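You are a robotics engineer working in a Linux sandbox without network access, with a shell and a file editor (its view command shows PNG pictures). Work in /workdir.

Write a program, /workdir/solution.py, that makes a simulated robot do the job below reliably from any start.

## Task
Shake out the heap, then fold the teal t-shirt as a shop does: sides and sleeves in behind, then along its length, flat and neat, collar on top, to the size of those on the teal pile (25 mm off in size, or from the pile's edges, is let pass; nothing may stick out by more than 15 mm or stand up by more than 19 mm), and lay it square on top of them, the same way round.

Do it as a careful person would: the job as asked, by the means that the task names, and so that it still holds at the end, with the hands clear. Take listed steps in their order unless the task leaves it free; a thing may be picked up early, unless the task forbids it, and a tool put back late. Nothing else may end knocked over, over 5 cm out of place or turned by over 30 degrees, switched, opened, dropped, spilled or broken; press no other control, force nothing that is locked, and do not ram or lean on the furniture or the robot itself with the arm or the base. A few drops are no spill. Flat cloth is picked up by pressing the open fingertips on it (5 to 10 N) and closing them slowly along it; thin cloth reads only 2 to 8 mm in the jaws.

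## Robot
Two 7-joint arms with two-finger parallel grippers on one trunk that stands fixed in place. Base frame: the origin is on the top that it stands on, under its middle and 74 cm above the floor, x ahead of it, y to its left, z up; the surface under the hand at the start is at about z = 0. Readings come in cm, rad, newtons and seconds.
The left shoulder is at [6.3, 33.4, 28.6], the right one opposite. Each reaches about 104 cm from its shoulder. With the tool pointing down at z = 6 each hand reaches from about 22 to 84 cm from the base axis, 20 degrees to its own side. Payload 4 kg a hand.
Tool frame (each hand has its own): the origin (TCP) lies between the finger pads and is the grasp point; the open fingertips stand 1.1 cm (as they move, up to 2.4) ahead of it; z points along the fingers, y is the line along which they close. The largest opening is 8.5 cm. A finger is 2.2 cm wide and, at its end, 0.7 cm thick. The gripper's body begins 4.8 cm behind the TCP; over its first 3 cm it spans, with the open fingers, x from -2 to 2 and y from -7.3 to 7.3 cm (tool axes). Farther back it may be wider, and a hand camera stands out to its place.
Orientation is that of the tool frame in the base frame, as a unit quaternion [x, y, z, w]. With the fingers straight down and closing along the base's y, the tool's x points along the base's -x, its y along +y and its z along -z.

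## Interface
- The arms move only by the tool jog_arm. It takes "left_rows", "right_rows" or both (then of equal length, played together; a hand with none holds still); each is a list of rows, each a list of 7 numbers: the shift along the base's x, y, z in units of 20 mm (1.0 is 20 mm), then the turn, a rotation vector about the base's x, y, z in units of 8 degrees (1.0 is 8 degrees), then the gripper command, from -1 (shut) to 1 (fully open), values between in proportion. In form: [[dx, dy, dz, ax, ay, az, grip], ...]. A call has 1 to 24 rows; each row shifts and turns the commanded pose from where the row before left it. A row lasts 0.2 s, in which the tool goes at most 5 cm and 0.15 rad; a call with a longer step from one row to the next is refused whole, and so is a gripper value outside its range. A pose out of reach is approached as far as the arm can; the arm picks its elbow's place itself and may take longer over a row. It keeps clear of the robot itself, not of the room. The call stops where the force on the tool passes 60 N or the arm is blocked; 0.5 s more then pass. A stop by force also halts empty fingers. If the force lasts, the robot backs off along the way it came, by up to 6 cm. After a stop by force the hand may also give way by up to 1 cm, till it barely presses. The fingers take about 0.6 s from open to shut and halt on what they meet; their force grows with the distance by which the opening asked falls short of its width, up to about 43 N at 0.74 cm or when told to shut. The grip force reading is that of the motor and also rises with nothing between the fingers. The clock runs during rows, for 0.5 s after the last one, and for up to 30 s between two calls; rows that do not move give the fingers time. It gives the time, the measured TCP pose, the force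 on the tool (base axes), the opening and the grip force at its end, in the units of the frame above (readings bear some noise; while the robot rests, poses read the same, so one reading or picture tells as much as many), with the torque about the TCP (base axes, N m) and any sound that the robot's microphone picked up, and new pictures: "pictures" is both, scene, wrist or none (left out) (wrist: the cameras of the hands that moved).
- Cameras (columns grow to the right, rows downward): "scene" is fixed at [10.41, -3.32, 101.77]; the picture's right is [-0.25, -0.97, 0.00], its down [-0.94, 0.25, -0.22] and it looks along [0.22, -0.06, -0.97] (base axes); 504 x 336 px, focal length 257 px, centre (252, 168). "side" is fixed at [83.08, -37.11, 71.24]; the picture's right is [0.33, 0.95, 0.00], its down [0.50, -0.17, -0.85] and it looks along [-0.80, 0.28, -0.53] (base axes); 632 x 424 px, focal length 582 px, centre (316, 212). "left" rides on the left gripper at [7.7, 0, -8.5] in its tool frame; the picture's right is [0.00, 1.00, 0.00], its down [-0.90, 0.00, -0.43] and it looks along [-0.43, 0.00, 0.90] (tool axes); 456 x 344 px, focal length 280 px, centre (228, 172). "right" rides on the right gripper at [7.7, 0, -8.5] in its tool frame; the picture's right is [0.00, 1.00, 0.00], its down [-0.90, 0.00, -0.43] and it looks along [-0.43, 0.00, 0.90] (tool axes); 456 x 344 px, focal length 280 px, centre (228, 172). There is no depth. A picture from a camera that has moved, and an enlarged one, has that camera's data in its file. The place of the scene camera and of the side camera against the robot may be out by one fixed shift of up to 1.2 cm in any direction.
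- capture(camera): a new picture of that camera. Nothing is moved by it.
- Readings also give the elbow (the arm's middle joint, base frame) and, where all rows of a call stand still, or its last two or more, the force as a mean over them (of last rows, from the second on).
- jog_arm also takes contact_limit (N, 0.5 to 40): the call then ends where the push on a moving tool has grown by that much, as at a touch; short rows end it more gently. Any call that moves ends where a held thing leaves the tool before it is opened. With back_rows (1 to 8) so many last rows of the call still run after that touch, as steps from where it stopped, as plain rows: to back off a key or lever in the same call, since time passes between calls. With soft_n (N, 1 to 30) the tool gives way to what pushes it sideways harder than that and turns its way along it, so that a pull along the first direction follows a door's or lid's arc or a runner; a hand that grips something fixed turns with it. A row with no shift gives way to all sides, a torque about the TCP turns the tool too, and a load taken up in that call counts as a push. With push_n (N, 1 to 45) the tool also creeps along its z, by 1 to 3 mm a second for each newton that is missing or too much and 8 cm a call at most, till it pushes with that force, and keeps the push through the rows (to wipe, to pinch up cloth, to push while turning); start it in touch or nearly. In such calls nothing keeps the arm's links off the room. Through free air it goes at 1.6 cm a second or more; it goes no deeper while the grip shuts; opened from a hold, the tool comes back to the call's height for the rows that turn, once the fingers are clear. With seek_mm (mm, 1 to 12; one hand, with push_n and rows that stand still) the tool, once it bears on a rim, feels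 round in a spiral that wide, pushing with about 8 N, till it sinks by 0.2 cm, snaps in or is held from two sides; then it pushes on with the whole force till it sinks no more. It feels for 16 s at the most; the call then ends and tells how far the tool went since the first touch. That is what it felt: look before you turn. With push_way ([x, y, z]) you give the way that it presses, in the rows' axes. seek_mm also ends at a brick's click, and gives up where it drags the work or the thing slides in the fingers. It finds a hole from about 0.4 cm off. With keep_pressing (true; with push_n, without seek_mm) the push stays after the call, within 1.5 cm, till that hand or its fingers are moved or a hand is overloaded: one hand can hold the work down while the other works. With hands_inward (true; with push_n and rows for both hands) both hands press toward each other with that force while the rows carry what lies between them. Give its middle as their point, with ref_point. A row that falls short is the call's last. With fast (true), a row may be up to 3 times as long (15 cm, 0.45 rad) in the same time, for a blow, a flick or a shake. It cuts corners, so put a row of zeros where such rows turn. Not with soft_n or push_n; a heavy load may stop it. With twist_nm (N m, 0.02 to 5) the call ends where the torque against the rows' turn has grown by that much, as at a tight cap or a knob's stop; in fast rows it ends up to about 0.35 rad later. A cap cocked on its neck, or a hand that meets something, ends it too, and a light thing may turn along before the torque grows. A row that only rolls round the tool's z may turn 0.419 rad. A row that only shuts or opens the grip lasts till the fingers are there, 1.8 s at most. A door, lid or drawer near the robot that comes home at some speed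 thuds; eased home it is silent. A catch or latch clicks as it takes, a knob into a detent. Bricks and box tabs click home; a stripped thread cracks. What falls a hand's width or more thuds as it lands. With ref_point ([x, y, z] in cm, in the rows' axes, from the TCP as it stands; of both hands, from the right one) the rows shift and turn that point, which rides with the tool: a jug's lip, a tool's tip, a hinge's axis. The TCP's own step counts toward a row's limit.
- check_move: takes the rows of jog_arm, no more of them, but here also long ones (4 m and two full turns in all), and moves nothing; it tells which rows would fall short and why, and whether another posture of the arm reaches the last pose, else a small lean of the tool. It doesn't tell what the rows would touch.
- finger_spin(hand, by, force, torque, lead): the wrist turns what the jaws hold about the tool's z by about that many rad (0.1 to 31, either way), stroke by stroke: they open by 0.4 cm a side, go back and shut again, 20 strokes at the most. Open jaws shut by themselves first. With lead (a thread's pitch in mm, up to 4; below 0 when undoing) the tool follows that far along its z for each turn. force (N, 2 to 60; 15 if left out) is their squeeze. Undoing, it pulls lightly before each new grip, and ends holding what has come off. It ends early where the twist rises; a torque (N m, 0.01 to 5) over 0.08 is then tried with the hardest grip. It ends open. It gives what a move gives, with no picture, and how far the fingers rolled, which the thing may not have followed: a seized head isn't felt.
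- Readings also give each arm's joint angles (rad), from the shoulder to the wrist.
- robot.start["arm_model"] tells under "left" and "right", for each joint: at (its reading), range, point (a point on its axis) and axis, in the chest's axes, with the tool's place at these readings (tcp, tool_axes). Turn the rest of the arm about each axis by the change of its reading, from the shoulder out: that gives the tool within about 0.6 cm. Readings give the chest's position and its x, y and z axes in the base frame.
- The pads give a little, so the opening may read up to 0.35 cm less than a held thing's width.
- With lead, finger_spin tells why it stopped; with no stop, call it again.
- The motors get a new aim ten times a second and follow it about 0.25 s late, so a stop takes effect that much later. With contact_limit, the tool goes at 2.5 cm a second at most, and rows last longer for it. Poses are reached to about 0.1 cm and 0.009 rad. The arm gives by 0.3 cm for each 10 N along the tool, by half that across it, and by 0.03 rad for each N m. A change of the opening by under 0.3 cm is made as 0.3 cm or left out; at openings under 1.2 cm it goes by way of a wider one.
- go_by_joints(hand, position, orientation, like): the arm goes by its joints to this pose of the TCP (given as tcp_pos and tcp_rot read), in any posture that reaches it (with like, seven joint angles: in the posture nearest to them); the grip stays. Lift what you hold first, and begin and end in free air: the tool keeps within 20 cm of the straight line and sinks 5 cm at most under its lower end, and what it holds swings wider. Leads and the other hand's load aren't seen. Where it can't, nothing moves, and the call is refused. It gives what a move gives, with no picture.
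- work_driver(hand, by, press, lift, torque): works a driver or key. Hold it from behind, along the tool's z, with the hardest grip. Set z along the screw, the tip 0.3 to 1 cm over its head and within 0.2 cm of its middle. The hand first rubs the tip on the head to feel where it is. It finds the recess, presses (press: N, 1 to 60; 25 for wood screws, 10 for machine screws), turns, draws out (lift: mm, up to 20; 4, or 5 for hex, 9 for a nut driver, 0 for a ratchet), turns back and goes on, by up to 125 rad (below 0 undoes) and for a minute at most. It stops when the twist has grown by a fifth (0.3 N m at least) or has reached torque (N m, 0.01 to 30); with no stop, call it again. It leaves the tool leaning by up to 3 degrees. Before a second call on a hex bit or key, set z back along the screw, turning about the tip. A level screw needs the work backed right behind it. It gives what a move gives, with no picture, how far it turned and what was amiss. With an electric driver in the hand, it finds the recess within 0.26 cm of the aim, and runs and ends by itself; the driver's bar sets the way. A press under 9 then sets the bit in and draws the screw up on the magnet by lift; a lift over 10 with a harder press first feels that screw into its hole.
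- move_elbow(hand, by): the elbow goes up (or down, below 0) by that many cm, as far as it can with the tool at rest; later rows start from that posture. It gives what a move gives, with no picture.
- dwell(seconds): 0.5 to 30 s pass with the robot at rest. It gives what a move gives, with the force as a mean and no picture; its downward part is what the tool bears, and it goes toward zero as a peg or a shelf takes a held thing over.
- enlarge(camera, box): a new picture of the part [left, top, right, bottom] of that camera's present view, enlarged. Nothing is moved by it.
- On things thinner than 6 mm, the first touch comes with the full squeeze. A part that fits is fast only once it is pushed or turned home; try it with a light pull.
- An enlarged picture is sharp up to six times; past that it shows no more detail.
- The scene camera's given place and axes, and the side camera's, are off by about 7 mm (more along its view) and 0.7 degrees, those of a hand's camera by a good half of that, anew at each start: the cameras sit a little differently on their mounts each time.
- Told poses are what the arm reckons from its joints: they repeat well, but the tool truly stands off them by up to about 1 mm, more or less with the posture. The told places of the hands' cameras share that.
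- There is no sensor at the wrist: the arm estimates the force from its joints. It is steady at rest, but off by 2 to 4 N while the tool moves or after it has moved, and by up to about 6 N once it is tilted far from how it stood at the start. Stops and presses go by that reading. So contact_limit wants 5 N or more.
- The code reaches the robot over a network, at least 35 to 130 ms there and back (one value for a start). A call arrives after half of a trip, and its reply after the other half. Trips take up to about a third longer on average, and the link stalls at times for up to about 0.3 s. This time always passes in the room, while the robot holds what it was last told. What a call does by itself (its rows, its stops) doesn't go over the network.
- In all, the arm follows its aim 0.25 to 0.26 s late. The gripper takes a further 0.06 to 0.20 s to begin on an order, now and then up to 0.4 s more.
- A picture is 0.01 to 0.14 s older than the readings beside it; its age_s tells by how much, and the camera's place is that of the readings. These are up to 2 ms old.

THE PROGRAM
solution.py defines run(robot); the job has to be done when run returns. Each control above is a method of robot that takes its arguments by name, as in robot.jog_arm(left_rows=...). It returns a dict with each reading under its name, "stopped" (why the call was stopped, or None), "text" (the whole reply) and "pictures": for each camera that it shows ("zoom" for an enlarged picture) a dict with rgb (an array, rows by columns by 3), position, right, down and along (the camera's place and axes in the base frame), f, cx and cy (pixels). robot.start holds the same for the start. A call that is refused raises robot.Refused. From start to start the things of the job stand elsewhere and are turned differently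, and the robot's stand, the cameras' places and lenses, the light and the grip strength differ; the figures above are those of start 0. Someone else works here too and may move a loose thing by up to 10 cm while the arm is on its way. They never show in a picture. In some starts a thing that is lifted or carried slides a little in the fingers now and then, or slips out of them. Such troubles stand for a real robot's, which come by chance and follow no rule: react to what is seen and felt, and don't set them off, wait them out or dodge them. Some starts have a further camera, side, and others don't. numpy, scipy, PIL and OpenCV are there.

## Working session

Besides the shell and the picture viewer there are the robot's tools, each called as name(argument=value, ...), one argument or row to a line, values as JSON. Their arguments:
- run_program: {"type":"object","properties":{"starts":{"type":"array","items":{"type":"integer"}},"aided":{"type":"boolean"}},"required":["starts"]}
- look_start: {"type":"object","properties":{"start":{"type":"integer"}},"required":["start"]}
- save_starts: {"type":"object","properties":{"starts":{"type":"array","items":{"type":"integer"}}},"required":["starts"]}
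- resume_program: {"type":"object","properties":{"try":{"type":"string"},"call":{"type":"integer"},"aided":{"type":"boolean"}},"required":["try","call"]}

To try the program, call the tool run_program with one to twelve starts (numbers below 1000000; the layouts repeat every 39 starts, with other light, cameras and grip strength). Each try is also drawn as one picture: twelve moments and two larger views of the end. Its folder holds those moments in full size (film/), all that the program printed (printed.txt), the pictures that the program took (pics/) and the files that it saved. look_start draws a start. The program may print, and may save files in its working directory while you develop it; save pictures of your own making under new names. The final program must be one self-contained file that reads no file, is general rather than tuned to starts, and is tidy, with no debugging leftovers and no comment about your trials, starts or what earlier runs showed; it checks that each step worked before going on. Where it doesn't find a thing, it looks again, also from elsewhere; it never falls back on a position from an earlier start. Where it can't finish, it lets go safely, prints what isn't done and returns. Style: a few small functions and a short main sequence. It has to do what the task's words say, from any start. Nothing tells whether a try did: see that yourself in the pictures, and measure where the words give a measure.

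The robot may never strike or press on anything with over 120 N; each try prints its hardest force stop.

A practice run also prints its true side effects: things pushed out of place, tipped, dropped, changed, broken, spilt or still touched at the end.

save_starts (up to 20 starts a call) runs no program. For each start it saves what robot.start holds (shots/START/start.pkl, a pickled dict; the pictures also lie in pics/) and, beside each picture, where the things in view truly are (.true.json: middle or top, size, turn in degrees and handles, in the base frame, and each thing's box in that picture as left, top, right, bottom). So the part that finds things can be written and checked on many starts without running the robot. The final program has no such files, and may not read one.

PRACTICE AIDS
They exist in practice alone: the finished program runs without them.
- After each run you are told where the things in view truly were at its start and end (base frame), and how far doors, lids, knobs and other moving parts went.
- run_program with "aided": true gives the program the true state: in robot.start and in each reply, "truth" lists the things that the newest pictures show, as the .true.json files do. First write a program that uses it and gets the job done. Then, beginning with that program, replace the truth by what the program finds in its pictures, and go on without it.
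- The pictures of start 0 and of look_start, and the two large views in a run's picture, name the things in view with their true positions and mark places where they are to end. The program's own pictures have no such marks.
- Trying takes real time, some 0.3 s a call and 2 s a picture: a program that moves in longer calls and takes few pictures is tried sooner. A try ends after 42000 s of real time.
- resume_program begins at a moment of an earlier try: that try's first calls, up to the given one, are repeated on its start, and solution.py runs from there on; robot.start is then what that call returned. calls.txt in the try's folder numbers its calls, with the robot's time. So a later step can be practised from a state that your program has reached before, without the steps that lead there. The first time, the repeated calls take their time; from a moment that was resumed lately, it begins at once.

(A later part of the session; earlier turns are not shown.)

View /tmp/a.png

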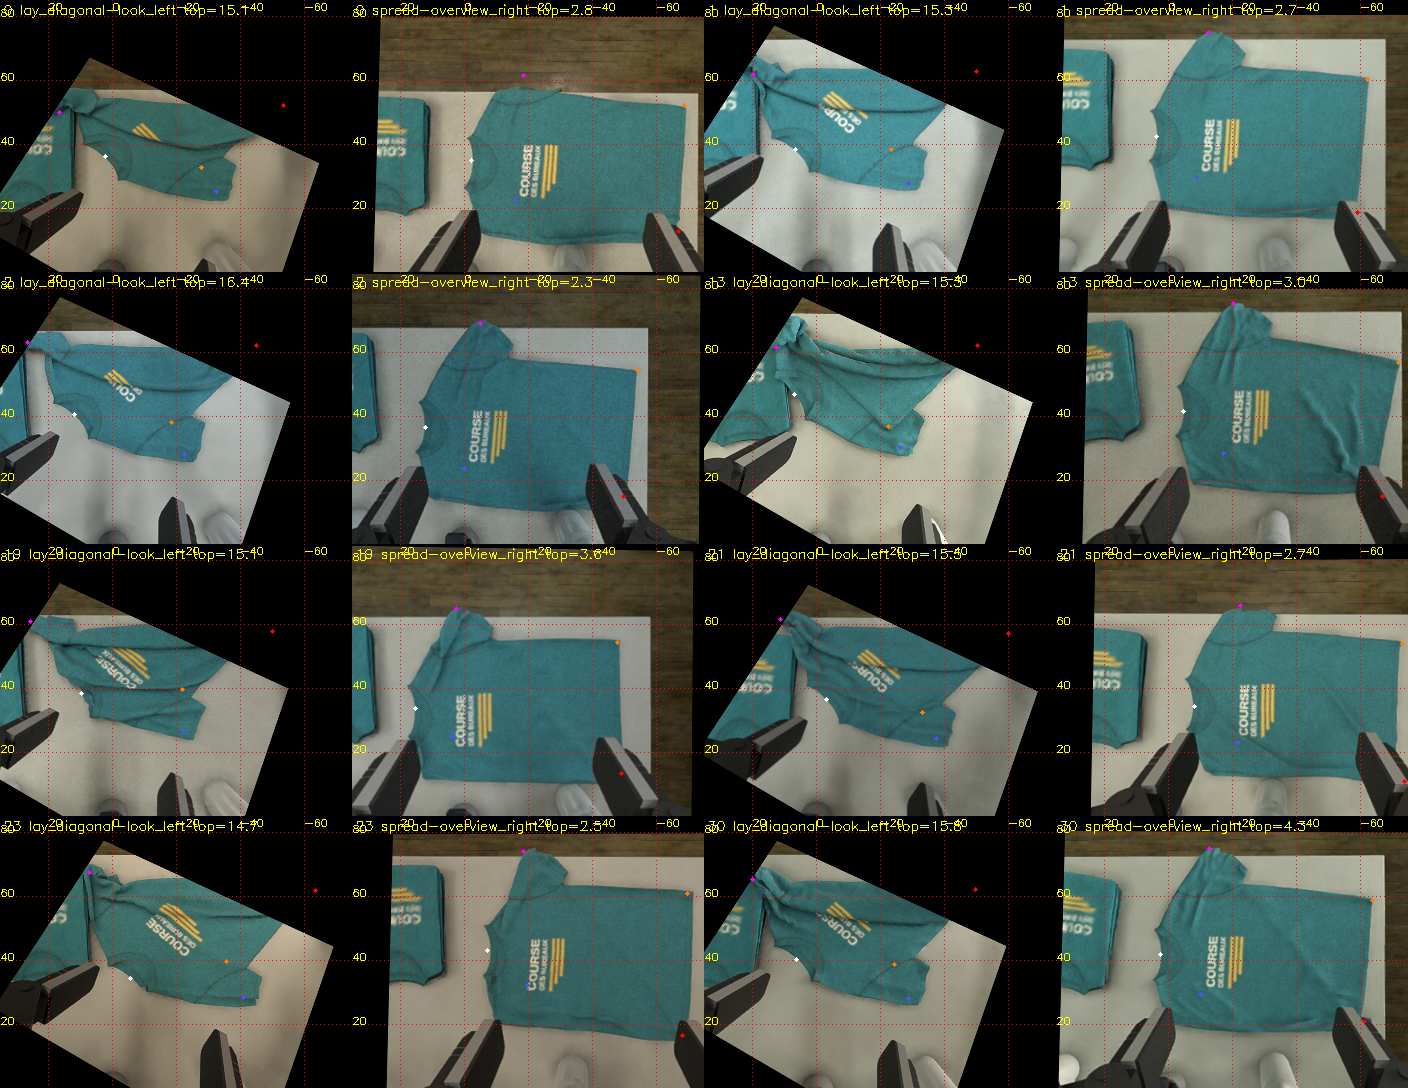

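View /tmp/b.png

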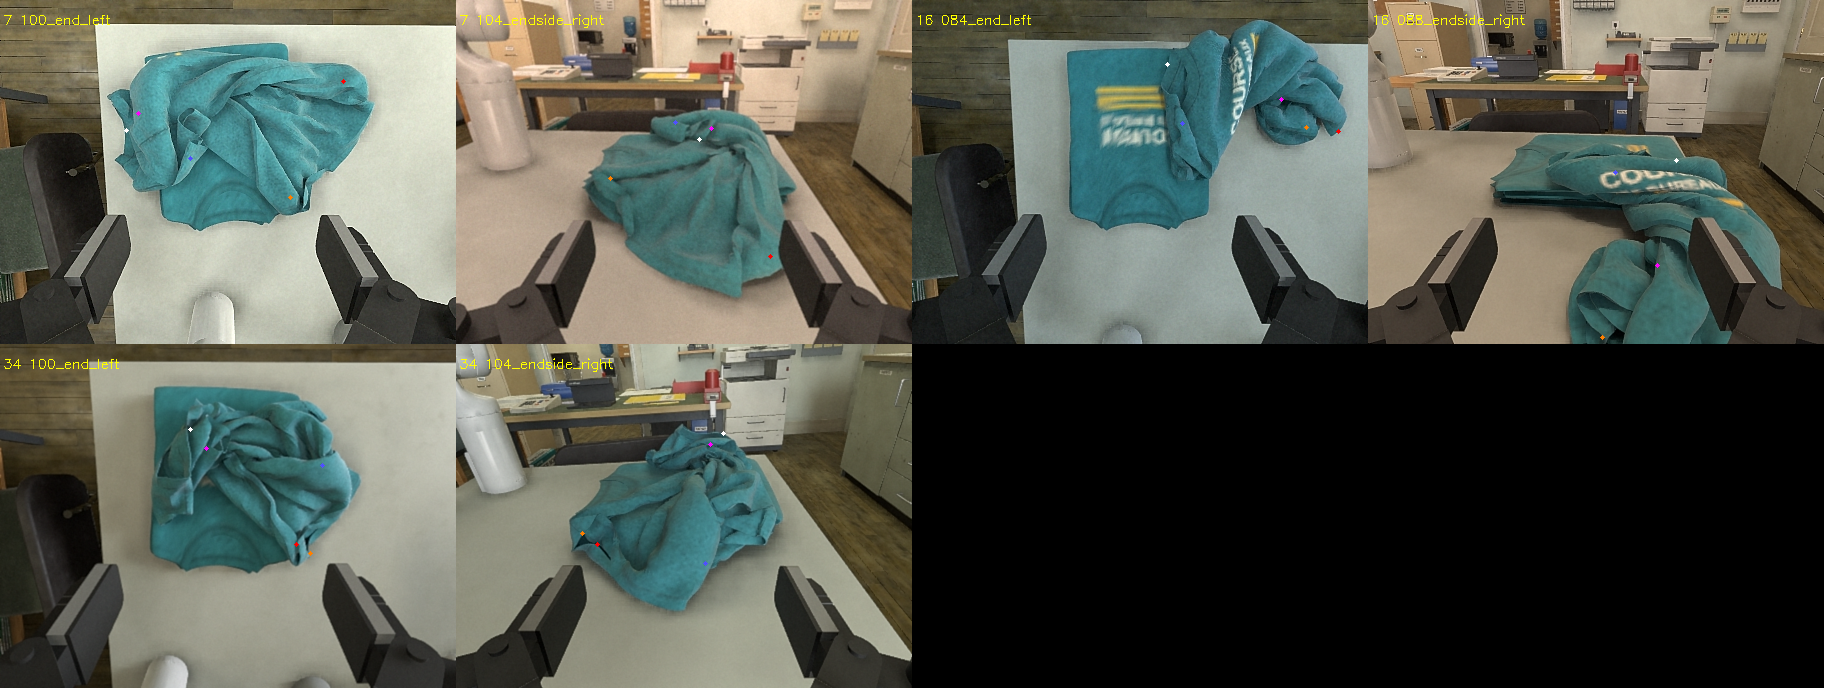

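```bash
cd /workdir; cat tools/pk.py; cat tools/common.py; ls runs/007_start7; ls runs/007_start7/pics | head -50; sed -n 1,200p runs/007_start7/log.txt | cut -c1-220 | tail -90
```

```text
import sys,glob,os; sys.path.insert(0,'tools')
from common import *
# usage: pk.py out ncol scale mode pattern...   mode: raw | ortho
out,n,sc,mode=sys.argv[1],int(sys.argv[2]),float(sys.argv[3]),sys.argv[4]
ims=[]
key=lambda f:(f.split('/')[1].split('_')[0],int(f.split('/')[1].split('start')[-1].split('_')[0]) if 'start' in f.split('/')[1] else 0,f)
for pat in sys.argv[5:]:
    for f in sorted(glob.glob(pat),key=key):
        d=pickle.load(open(f,'rb')); c=d['pic']; t=d['truth']
        pts=(t['own_corners']+[t['neck']]) if t else []
        if mode=='ortho':
            res=0.25/sc; im=ortho(c,0,85,-75,35,res); uv=[((35-p[1])/res,(85-p[0])/res) for p in pts]
            im=grid(im,85,35,res)
        else:
            k=sc*456/c['rgb'].shape[1]
            im=np.ascontiguousarray(cv2.resize(c['rgb'],None,fx=k,fy=k,interpolation=cv2.INTER_AREA)); uv=[project(c,p)*k for p in pts]
        for i,p in enumerate(uv):
            if np.abs(p).max()<3000: cv2.circle(im,(int(p[0]),int(p[1])),2,[(255,0,0),(255,128,0),(255,0,255),(80,80,255),(255,255,255)][i],-1)
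        cv2.putText(im,f.split('/')[1].split('start')[-1]+' '+os.path.basename(f)[1:-4],(3,24),0,0.45,(255,255,0),1)
        ims.append(im)
save(out,tile(ims,n))
import pickle, numpy as np, cv2, json
def project(cam,P):
    P=np.asarray(P,float)-np.asarray(cam['position'])
    z=P@np.asarray(cam['along'])
    z=np.where(z>1e-3,z,1e-3)
    return np.stack([cam['cx']+cam['f']*(P@np.asarray(cam['right']))/z, cam['cy']+cam['f']*(P@np.asarray(cam['down']))/z],-1)
def ortho(cam,x0=-30,x1=90,y0=-100,y1=80,res=0.4,z=0):
    xs=np.arange(x1,x0,-res); ys=np.arange(y1,y0,-res)
    X,Y=np.meshgrid(xs,ys,indexing='ij')
    uv=project(cam,np.stack([X,Y,X*0+z],-1)).astype(np.float32)-0.5
    return cv2.remap(cam['rgb'],uv[...,0],uv[...,1],cv2.INTER_LINEAR)
def grid(im,x1=90,y1=80,res=0.4,step=20):
    im=im.copy()
    for x in range(-200,200,step):
        r=int((x1-x)/res)
        if 0<=r<im.shape[0]:
            im[r,::4]=(255,0,0); cv2.putText(im,str(x),(0,r),0,0.35,(255,255,0),1)
    for y in range(-200,200,step):
        c=int((y1-y)/res)
        if 0<=c<im.shape[1]:
            im[::4,c]=(255,0,0); cv2.putText(im,str(y),(c,10),0,0.35,(255,255,0),1)
    return im
def tile(ims,n):
    h=max(i.shape[0] for i in ims); w=max(i.shape[1] for i in ims)
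    o=[]
    for i in ims:
        a=np.zeros((h,w,3),np.uint8); a[:i.shape[0],:i.shape[1]]=i; o.append(a)
    while len(o)%n: o.append(o[0]*0)
    return np.vstack([np.hstack(o[i:i+n]) for i in range(0,len(o),n)])
def save(p,im): cv2.imwrite(p,np.ascontiguousarray(im[...,::-1]))
def load(p):
    c=json.load(open(p[:-4]+'.json')); c={k:(np.array(v) if isinstance(v,list) else v) for k,v in c.items()}
    c['rgb']=np.ascontiguousarray(cv2.imread(p)[...,::-1]); return c
calls.txt
film
film.png
log.txt
p004_heap_left.pkl
p005_heap_scene.pkl
p012_hang_right.pkl
p014_hang2_right.pkl
p016_pre_right.pkl
p018_got_right.pkl
p021_diag_scene.pkl
p022_diag_side.pkl
p025_see_left.pkl
p026_see_scene.pkl
p027_see_side.pkl
p034_s1_scene.pkl
p035_s1_side.pkl
p038_lay1_scene.pkl
p039_lay1_side.pkl
p043_flat1_right.pkl
p044_flat1_scene.pkl
p045_flat1_side.pkl
p051_s2_scene.pkl
p052_s2_side.pkl
p055_lay2_scene.pkl
p056_lay2_side.pkl
p060_flat2_right.pkl
p061_flat2_scene.pkl
p062_flat2_side.pkl
p067_fold2_scene.pkl
p068_fold2_side.pkl
p072_strip_right.pkl
p073_strip_scene.pkl
p074_strip_side.pkl
p082_packet_right.pkl
p083_packet_scene.pkl
p084_packet_side.pkl
p089_up_scene.pkl
p090_up_side.pkl
p092_over_scene.pkl
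p093_over_side.pkl
p095_put_scene.pkl
p096_put_side.pkl
p100_end_left.pkl
p101_end_scene.pkl
p102_end_side.pkl
p104_endside_right.pkl
pics
printed.txt
solution.py
000_left.json
000_left.png
000_right.json
000_right.png
000_scene.json
000_scene.png
000_side.json
000_side.png
006_left.json
006_left.png
007_scene.json
007_scene.png
017_right.json
017_right.png
019_right.json
019_right.png
022_right.json
022_right.png
025_right.json
025_right.png
029_scene.json
029_scene.png
030_side.json
030_side.png
034_left.json
034_left.png
035_scene.json
035_scene.png
036_side.json
036_side.png
045_scene.json
045_scene.png
046_side.json
046_side.png
050_scene.json
050_scene.png
051_side.json
051_side.png
056_right.json
056_right.png
057_scene.json
057_scene.png
058_side.json
058_side.png
065_scene.json
065_scene.png
066_side.json
066_side.png
069_scene.json
069_scene.png
    r [61.98, -51.72, 13.17] F [-1.5, 0.1, 0.5] w 0.31 30.2 [-0.4, 0.8, -0.2, 1.2, 0.1, 1.1, -1.3]
[slack] call=30 t=104.1 real=1901
    l [41.9, -0.86, 58.5] F [0.7, 0.0, -0.9] w 0.29 30.9 [0.6, 0.3, -0.3, 0.7, 0.1, 1.7, 0.7]
    r [42.03, -55.05, 60.44] F [1.0, 0.1, 0.8] w 0.31 31.2 [-0.6, 0.1, -0.1, 0.8, 0.0, 1.8, -1.0]
  !! call 31 stopped in row 5 (right hand): the force on the tool changed by as much as was asked; the commanded pose now lies on the row's line, as far along as the tool got
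[taut] call=31 t=106.6 real=1942 STOP stopped in row 5 (right hand): the force on the tool changed by as much as was asked; the commanded pose now lies on the row's line, as far along as the tool got
    l [41.9, -0.99, 58.46] F [0.0, -2.0, -0.6] w 0.29 30.8 [0.6, 0.3, -0.3, 0.7, 0.1, 1.7, 0.7]
    r [42.08, -58.88, 60.39] F [-0.8, 1.4, 1.0] w 0.31 30.6 [-0.7, 0.2, -0.0, 0.8, -0.0, 1.8, -0.9]
dist 57.92244297334152 58.01939330947886
[s1] call=35 t=110.5 real=2013
    l [41.98, -0.97, 58.97] F [0.1, -0.2, -0.3] w 0.29 30.7 [0.6, 0.3, -0.3, 0.7, 0.1, 1.8, 0.8]
    r [41.96, -57.93, 60.53] F [-0.5, 0.5, -0.1] w 0.31 30.6 [-0.6, 0.1, -0.0, 0.8, -0.0, 1.8, -1.0]
    T [[42.2, -59.4, 60.1], [42.5, -59.8, 21.4], [47.4, -8.8, 2.7], [40.4, -9.2, 44.6]] neck [40.7, 3.9, 36.2] open 0.12 top 62.0 {}
[lay1] call=39 t=118.9 real=2172
    l [17.97, -0.96, 3.51] F [-0.8, -1.3, 1.1] w 0.29 30.9 [1.1, 0.6, -0.2, 2.1, 0.2, 0.4, 0.1]
    r [17.96, -57.77, 4.91] F [0.3, 1.6, 1.9] w 0.31 30.2 [-1.2, 0.5, -0.1, 2.3, 0.1, 0.4, -0.6]
    T [[17.9, -59.0, 4.1], [57.0, -59.0, 1.3], [70.7, -5.9, -2.8], [29.5, -7.6, 0.3]] neck [38.3, 5.7, 0.2] open 0.81 top 7.1 {}
[flat1] call=45 t=133.9 real=2260
    l [37.97, 36.32, 41.93] F [1.3, -1.1, -0.8] w 8.52 0.1 [0.2, 0.0, 0.3, 1.5, -0.0, 1.6, 0.1]
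    r [34.49, -26.0, 62.09] F [0.8, -1.7, 1.2] w 8.52 0.1 [-0.6, -0.2, -0.6, 1.0, -0.1, 1.9, -0.0]
    T [[15.0, -58.3, 0.2], [57.0, -59.0, 1.3], [70.6, -5.9, -2.9], [29.6, -8.0, 0.1]] neck [38.3, 5.7, 0.2] open 0.83 top 2.8 {}
[near] call=47 t=140.4 real=2274
    l [52.72, 1.57, 2.95] F [1.3, -1.6, 0.1] w 4.99 0.0 [0.6, 0.9, -0.1, 1.4, 0.1, 0.8, 1.0]
    r [48.22, -55.85, 3.02] F [0.3, 0.0, 0.7] w 4.99 0.0 [-0.6, 0.8, -0.2, 1.7, 0.2, 0.7, -1.3]
[shut] call=48 t=148.8 real=2417
    l [52.92, 1.5, 2.67] F [1.3, 0.1, 6.5] w 0.67 5.0 [0.6, 0.9, -0.1, 1.4, 0.1, 0.8, 1.0]
    r [48.3, -55.89, 2.68] F [1.5, 0.0, 6.9] w 0.67 5.3 [-0.6, 0.8, -0.2, 1.7, 0.2, 0.6, -1.3]
[s2] call=52 t=154.2 real=2492
    l [47.84, 1.61, 57.51] F [1.8, 0.8, -1.4] w 0.19 29.6 [0.6, 0.3, -0.0, 0.6, 0.0, 1.8, 0.9]
    r [47.89, -56.49, 57.56] F [-1.1, -0.3, -0.8] w 0.41 30.9 [-0.6, 0.3, -0.3, 0.7, 0.1, 1.8, -1.1]
    T [[48.0, -62.0, 18.5], [50.4, -60.2, 48.1], [52.8, -4.2, 36.4], [45.0, -10.3, 5.2]] neck [49.2, 3.2, 39.3] open 0.16 top 57.1 {}
[lay2] call=56 t=161.8 real=2594
    l [17.93, 1.54, 3.52] F [0.8, 0.4, 2.0] w 0.19 29.9 [1.2, 0.6, -0.0, 2.2, 0.0, 0.3, 0.3]
    r [18.0, -56.47, 3.52] F [2.1, 0.8, 2.5] w 0.41 30.5 [-1.3, 0.6, -0.2, 2.3, 0.2, 0.4, -0.7]
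    T [[53.7, -61.6, 1.3], [24.7, -58.8, 1.8], [37.0, -4.2, 1.5], [68.1, -7.9, 0.7]] neck [32.7, 4.4, 0.2] open 0.75 top 2.9 {}
[flat2] call=62 t=176.1 real=2693
    l [38.0, 36.33, 42.02] F [1.9, -0.6, 0.3] w 8.52 0.1 [0.5, 0.0, 0.6, 1.5, -0.0, 1.6, 0.1]
    r [34.51, -26.07, 61.99] F [-0.3, 0.5, 3.3] w 8.47 0.0 [-0.8, -0.2, -0.7, 1.0, -0.2, 1.9, 0.0]
    T [[53.8, -61.6, 1.3], [25.6, -58.9, 2.0], [37.1, -4.2, 1.3], [68.1, -7.9, 0.7]] neck [33.0, 4.4, 0.2] open 0.75 top 3.3 {}
[near] call=64 t=183.1 real=2703
    l [64.01, -6.98, 2.85] F [1.0, 0.6, 0.6] w 4.99 0.1 [0.7, 1.2, 0.3, 0.8, -0.3, 1.2, 0.0]
    r [51.29, -59.17, 2.84] F [0.7, 0.7, 2.8] w 4.99 0.0 [-0.8, 0.9, -0.5, 1.6, 0.5, 0.8, -0.7]
[shut] call=65 t=187.1 real=2761
    l [64.01, -7.34, 2.57] F [-1.7, -0.9, 7.3] w 0.31 30.0 [0.7, 1.2, 0.3, 0.8, -0.3, 1.2, 0.0]
    r [51.34, -59.17, 2.67] F [0.2, 1.1, 6.1] w 0.31 25.4 [-0.8, 0.9, -0.5, 1.6, 0.5, 0.8, -0.7]
[fold2] call=68 t=191.5 real=2832
    l [26.26, -6.66, 3.7] F [1.8, -1.3, 2.3] w 0.31 29.9 [1.3, 0.7, 0.3, 1.9, -0.3, 0.6, -0.3]
    r [38.71, -59.02, 3.93] F [0.4, 0.8, 1.4] w 0.31 24.9 [-1.0, 0.7, -0.5, 1.9, 0.5, 0.6, -0.6]
    T [[40.6, -61.9, 1.8], [26.5, -59.2, 2.0], [37.7, -4.7, 1.4], [28.4, -5.8, 2.4]] neck [33.9, 4.3, 0.2] open 0.44 top 3.3 {}
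[strip] call=74 t=201.4 real=2896
    l [38.04, 36.23, 42.03] F [0.9, -0.1, 1.0] w 8.52 0.0 [0.7, -0.0, 0.9, 1.5, 0.0, 1.6, 0.1]
    r [34.38, -25.95, 62.14] F [-0.4, -1.0, 1.0] w 8.52 0.1 [-0.8, -0.2, -0.6, 1.0, -0.2, 1.9, 0.0]
    T [[42.5, -59.8, 2.0], [26.5, -59.2, 2.0], [37.7, -4.7, 1.3], [28.7, -5.8, 2.7]] neck [33.9, 4.3, 0.2] open 0.44 top 3.7 {}
[near] call=76 t=207.4 real=2905
    l [38.03, 36.23, 42.03] F [0.9, -0.2, 1.0] w 8.52 0.1 [0.7, -0.0, 0.9, 1.5, 0.0, 1.6, 0.1]
    r [34.43, -56.49, 2.42] F [1.1, 1.6, 0.1] w 7.92 0.1 [-0.9, 0.7, -0.2, 2.1, 0.4, 0.4, -1.2]
[shut] call=77 t=216.0 real=3035
    l [38.03, 36.23, 42.03] F [0.9, -0.2, 1.1] w 8.52 0.0 [0.7, -0.0, 0.9, 1.5, 0.0, 1.6, 0.1]
    r [34.57, -56.54, 3.06] F [1.5, 1.4, 7.4] w 0.65 4.1 [-0.9, 0.6, -0.2, 2.1, 0.3, 0.4, -1.2]
[packet] call=84 t=230.1 real=3137
    l [37.96, 36.39, 42.01] F [0.4, -0.2, 2.5] w 8.52 0.0 [0.7, 0.0, 0.9, 1.5, 0.0, 1.6, 0.1]
    r [34.36, -25.85, 62.15] F [0.9, -0.7, 0.9] w 8.47 0.0 [-0.9, -0.3, -0.7, 1.0, -0.3, 1.9, 0.1]
    T [[38.1, -6.3, 2.1], [25.5, -30.0, 3.8], [37.8, -4.6, 1.1], [28.4, -5.4, 2.2]] neck [34.0, 4.4, 0.2] open 0.25 top 6.1 {}
u0 27.529258955456612
[near] call=86 t=237.5 real=3150
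    l [22.74, -5.15, 3.65] F [-1.1, -0.3, 2.3] w 5.93 0.2 [1.2, 0.7, 0.1, 2.0, -0.1, 0.5, -2.6]
    r [45.27, -5.02, 3.58] F [0.6, 0.4, 0.8] w 6.19 0.1 [0.1, 1.0, -1.0, 1.7, 1.0, 1.0, 0.2]
[shut] call=87 t=247.3 real=3291
    l [22.84, -5.3, 3.08] F [1.4, -0.1, 7.2] w 0.89 9.1 [1.2, 0.7, 0.1, 2.0, -0.2, 0.5, -2.6]
    r [45.33, -4.94, 2.4] F [1.5, 1.1, 6.9] w 0.0 24.6 [0.1, 1.0, -1.0, 1.7, 1.0, 1.0, 0.2]
[up] call=90 t=251.1 real=3353
    l [33.88, 2.97, 37.73] F [1.1, 1.6, -1.4] w 0.72 4.7 [1.1, -0.2, 0.3, 1.9, 0.1, 0.8, -1.7]
    r [50.08, -13.13, 37.7] F [-0.1, 0.1, 0.8] w 0.0 24.8 [-0.8, 0.3, -1.5, 1.7, 0.6, 0.9, -0.1]
    T [[44.7, -1.0, 0.7], [19.7, -16.8, 0.6], [39.1, 7.1, 22.6], [39.2, 2.6, 33.2]] neck [33.6, 10.0, 22.3] open 0.19 top 37.5 {}
[over] call=93 t=255.6 real=3408
    l [63.09, 43.65, 33.95] F [-0.1, 0.0, -1.0] w 0.43 30.8 [0.1, 0.8, 0.8, 0.8, -0.5, 1.8, 0.3]
    r [65.49, 21.24, 33.89] F [1.8, -0.9, 1.0] w 0.0 24.9 [0.5, 0.9, -0.8, 0.7, 0.8, 1.1, -0.9]
    T [[56.8, 7.2, 0.2], [33.9, 18.0, 4.6], [69.4, 45.8, 17.9], [66.9, 42.3, 28.1]] neck [68.7, 52.1, 19.1] open 0.29 top 33.3 {}
[put] call=96 t=260.0 real=3477
    l [37.34, 40.95, 8.12] F [2.9, 0.7, 6.2] w 0.43 30.9 [0.3, 0.5, 0.8, 2.2, -0.7, 0.6, 0.9]
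    r [39.64, 18.48, 8.08] F [-0.3, -0.2, 1.3] w 0.0 25.1 [0.7, 1.1, -0.8, 1.1, 0.7, 1.2, -1.3]
    T [[56.8, 7.3, 0.2], [33.9, 18.0, 4.6], [49.6, 45.6, 6.4], [40.9, 39.7, 8.6]] neck [47.1, 50.7, 0.6] open 0.31 top 11.4 {}
[end] call=102 t=269.5 real=3524
    l [42.43, 30.3, 47.73] F [0.3, -0.5, 1.1] w 8.52 0.0 [1.1, -0.1, 0.8, 1.4, 0.2, 1.5, -0.2]
    r [42.02, -24.9, 35.09] F [0.0, 1.3, 0.0] w 8.52 0.1 [-0.7, 0.3, -1.2, 1.5, 0.3, 1.5, -0.4]
    T [[56.8, 7.3, 0.2], [34.0, 18.1, 4.6], [50.2, 47.2, 4.2], [42.2, 37.0, 8.4]] neck [47.1, 51.1, 0.2] open 0.33 top 9.8 {}
[endside] call=104 t=274.1 real=3527
    l [42.42, 30.3, 47.68] F [0.4, -0.1, 1.2] w 8.52 0.0 [1.1, -0.1, 0.8, 1.4, 0.2, 1.5, -0.2]
    r [47.7, -11.3, 16.39] F [2.4, -0.6, 0.4] w 8.52 0.0 [-0.9, 2.0, -1.7, 1.8, 0.6, 0.9, 1.3]
    T [[56.8, 7.3, 0.2], [34.0, 18.1, 4.6], [50.2, 47.2, 4.2], [42.2, 37.0, 8.4]] neck [47.1, 51.1, 0.2] open 0.33 top 9.8 {}
```

```bash
cd /workdir; python tools/pk.py /tmp/a.png 4 0.9 ortho 'runs/007_start1/*flat2_right*' 'runs/007_start1/*strip_right*' 'runs/007_start5/*flat2_right*' 'runs/007_start5/*strip_right*' 'runs/007_start7/*flat2_right*' 'runs/007_start7/*strip_right*' 'runs/007_start12/*flat2_right*' 'runs/007_start12/*strip_right*' 'runs/007_start34/*flat2_right*' 'runs/007_start34/*strip_right*' 'runs/007_start16/*flat2_right*' 'runs/007_start16/*strip_right*'
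```

```text
(no output)
```

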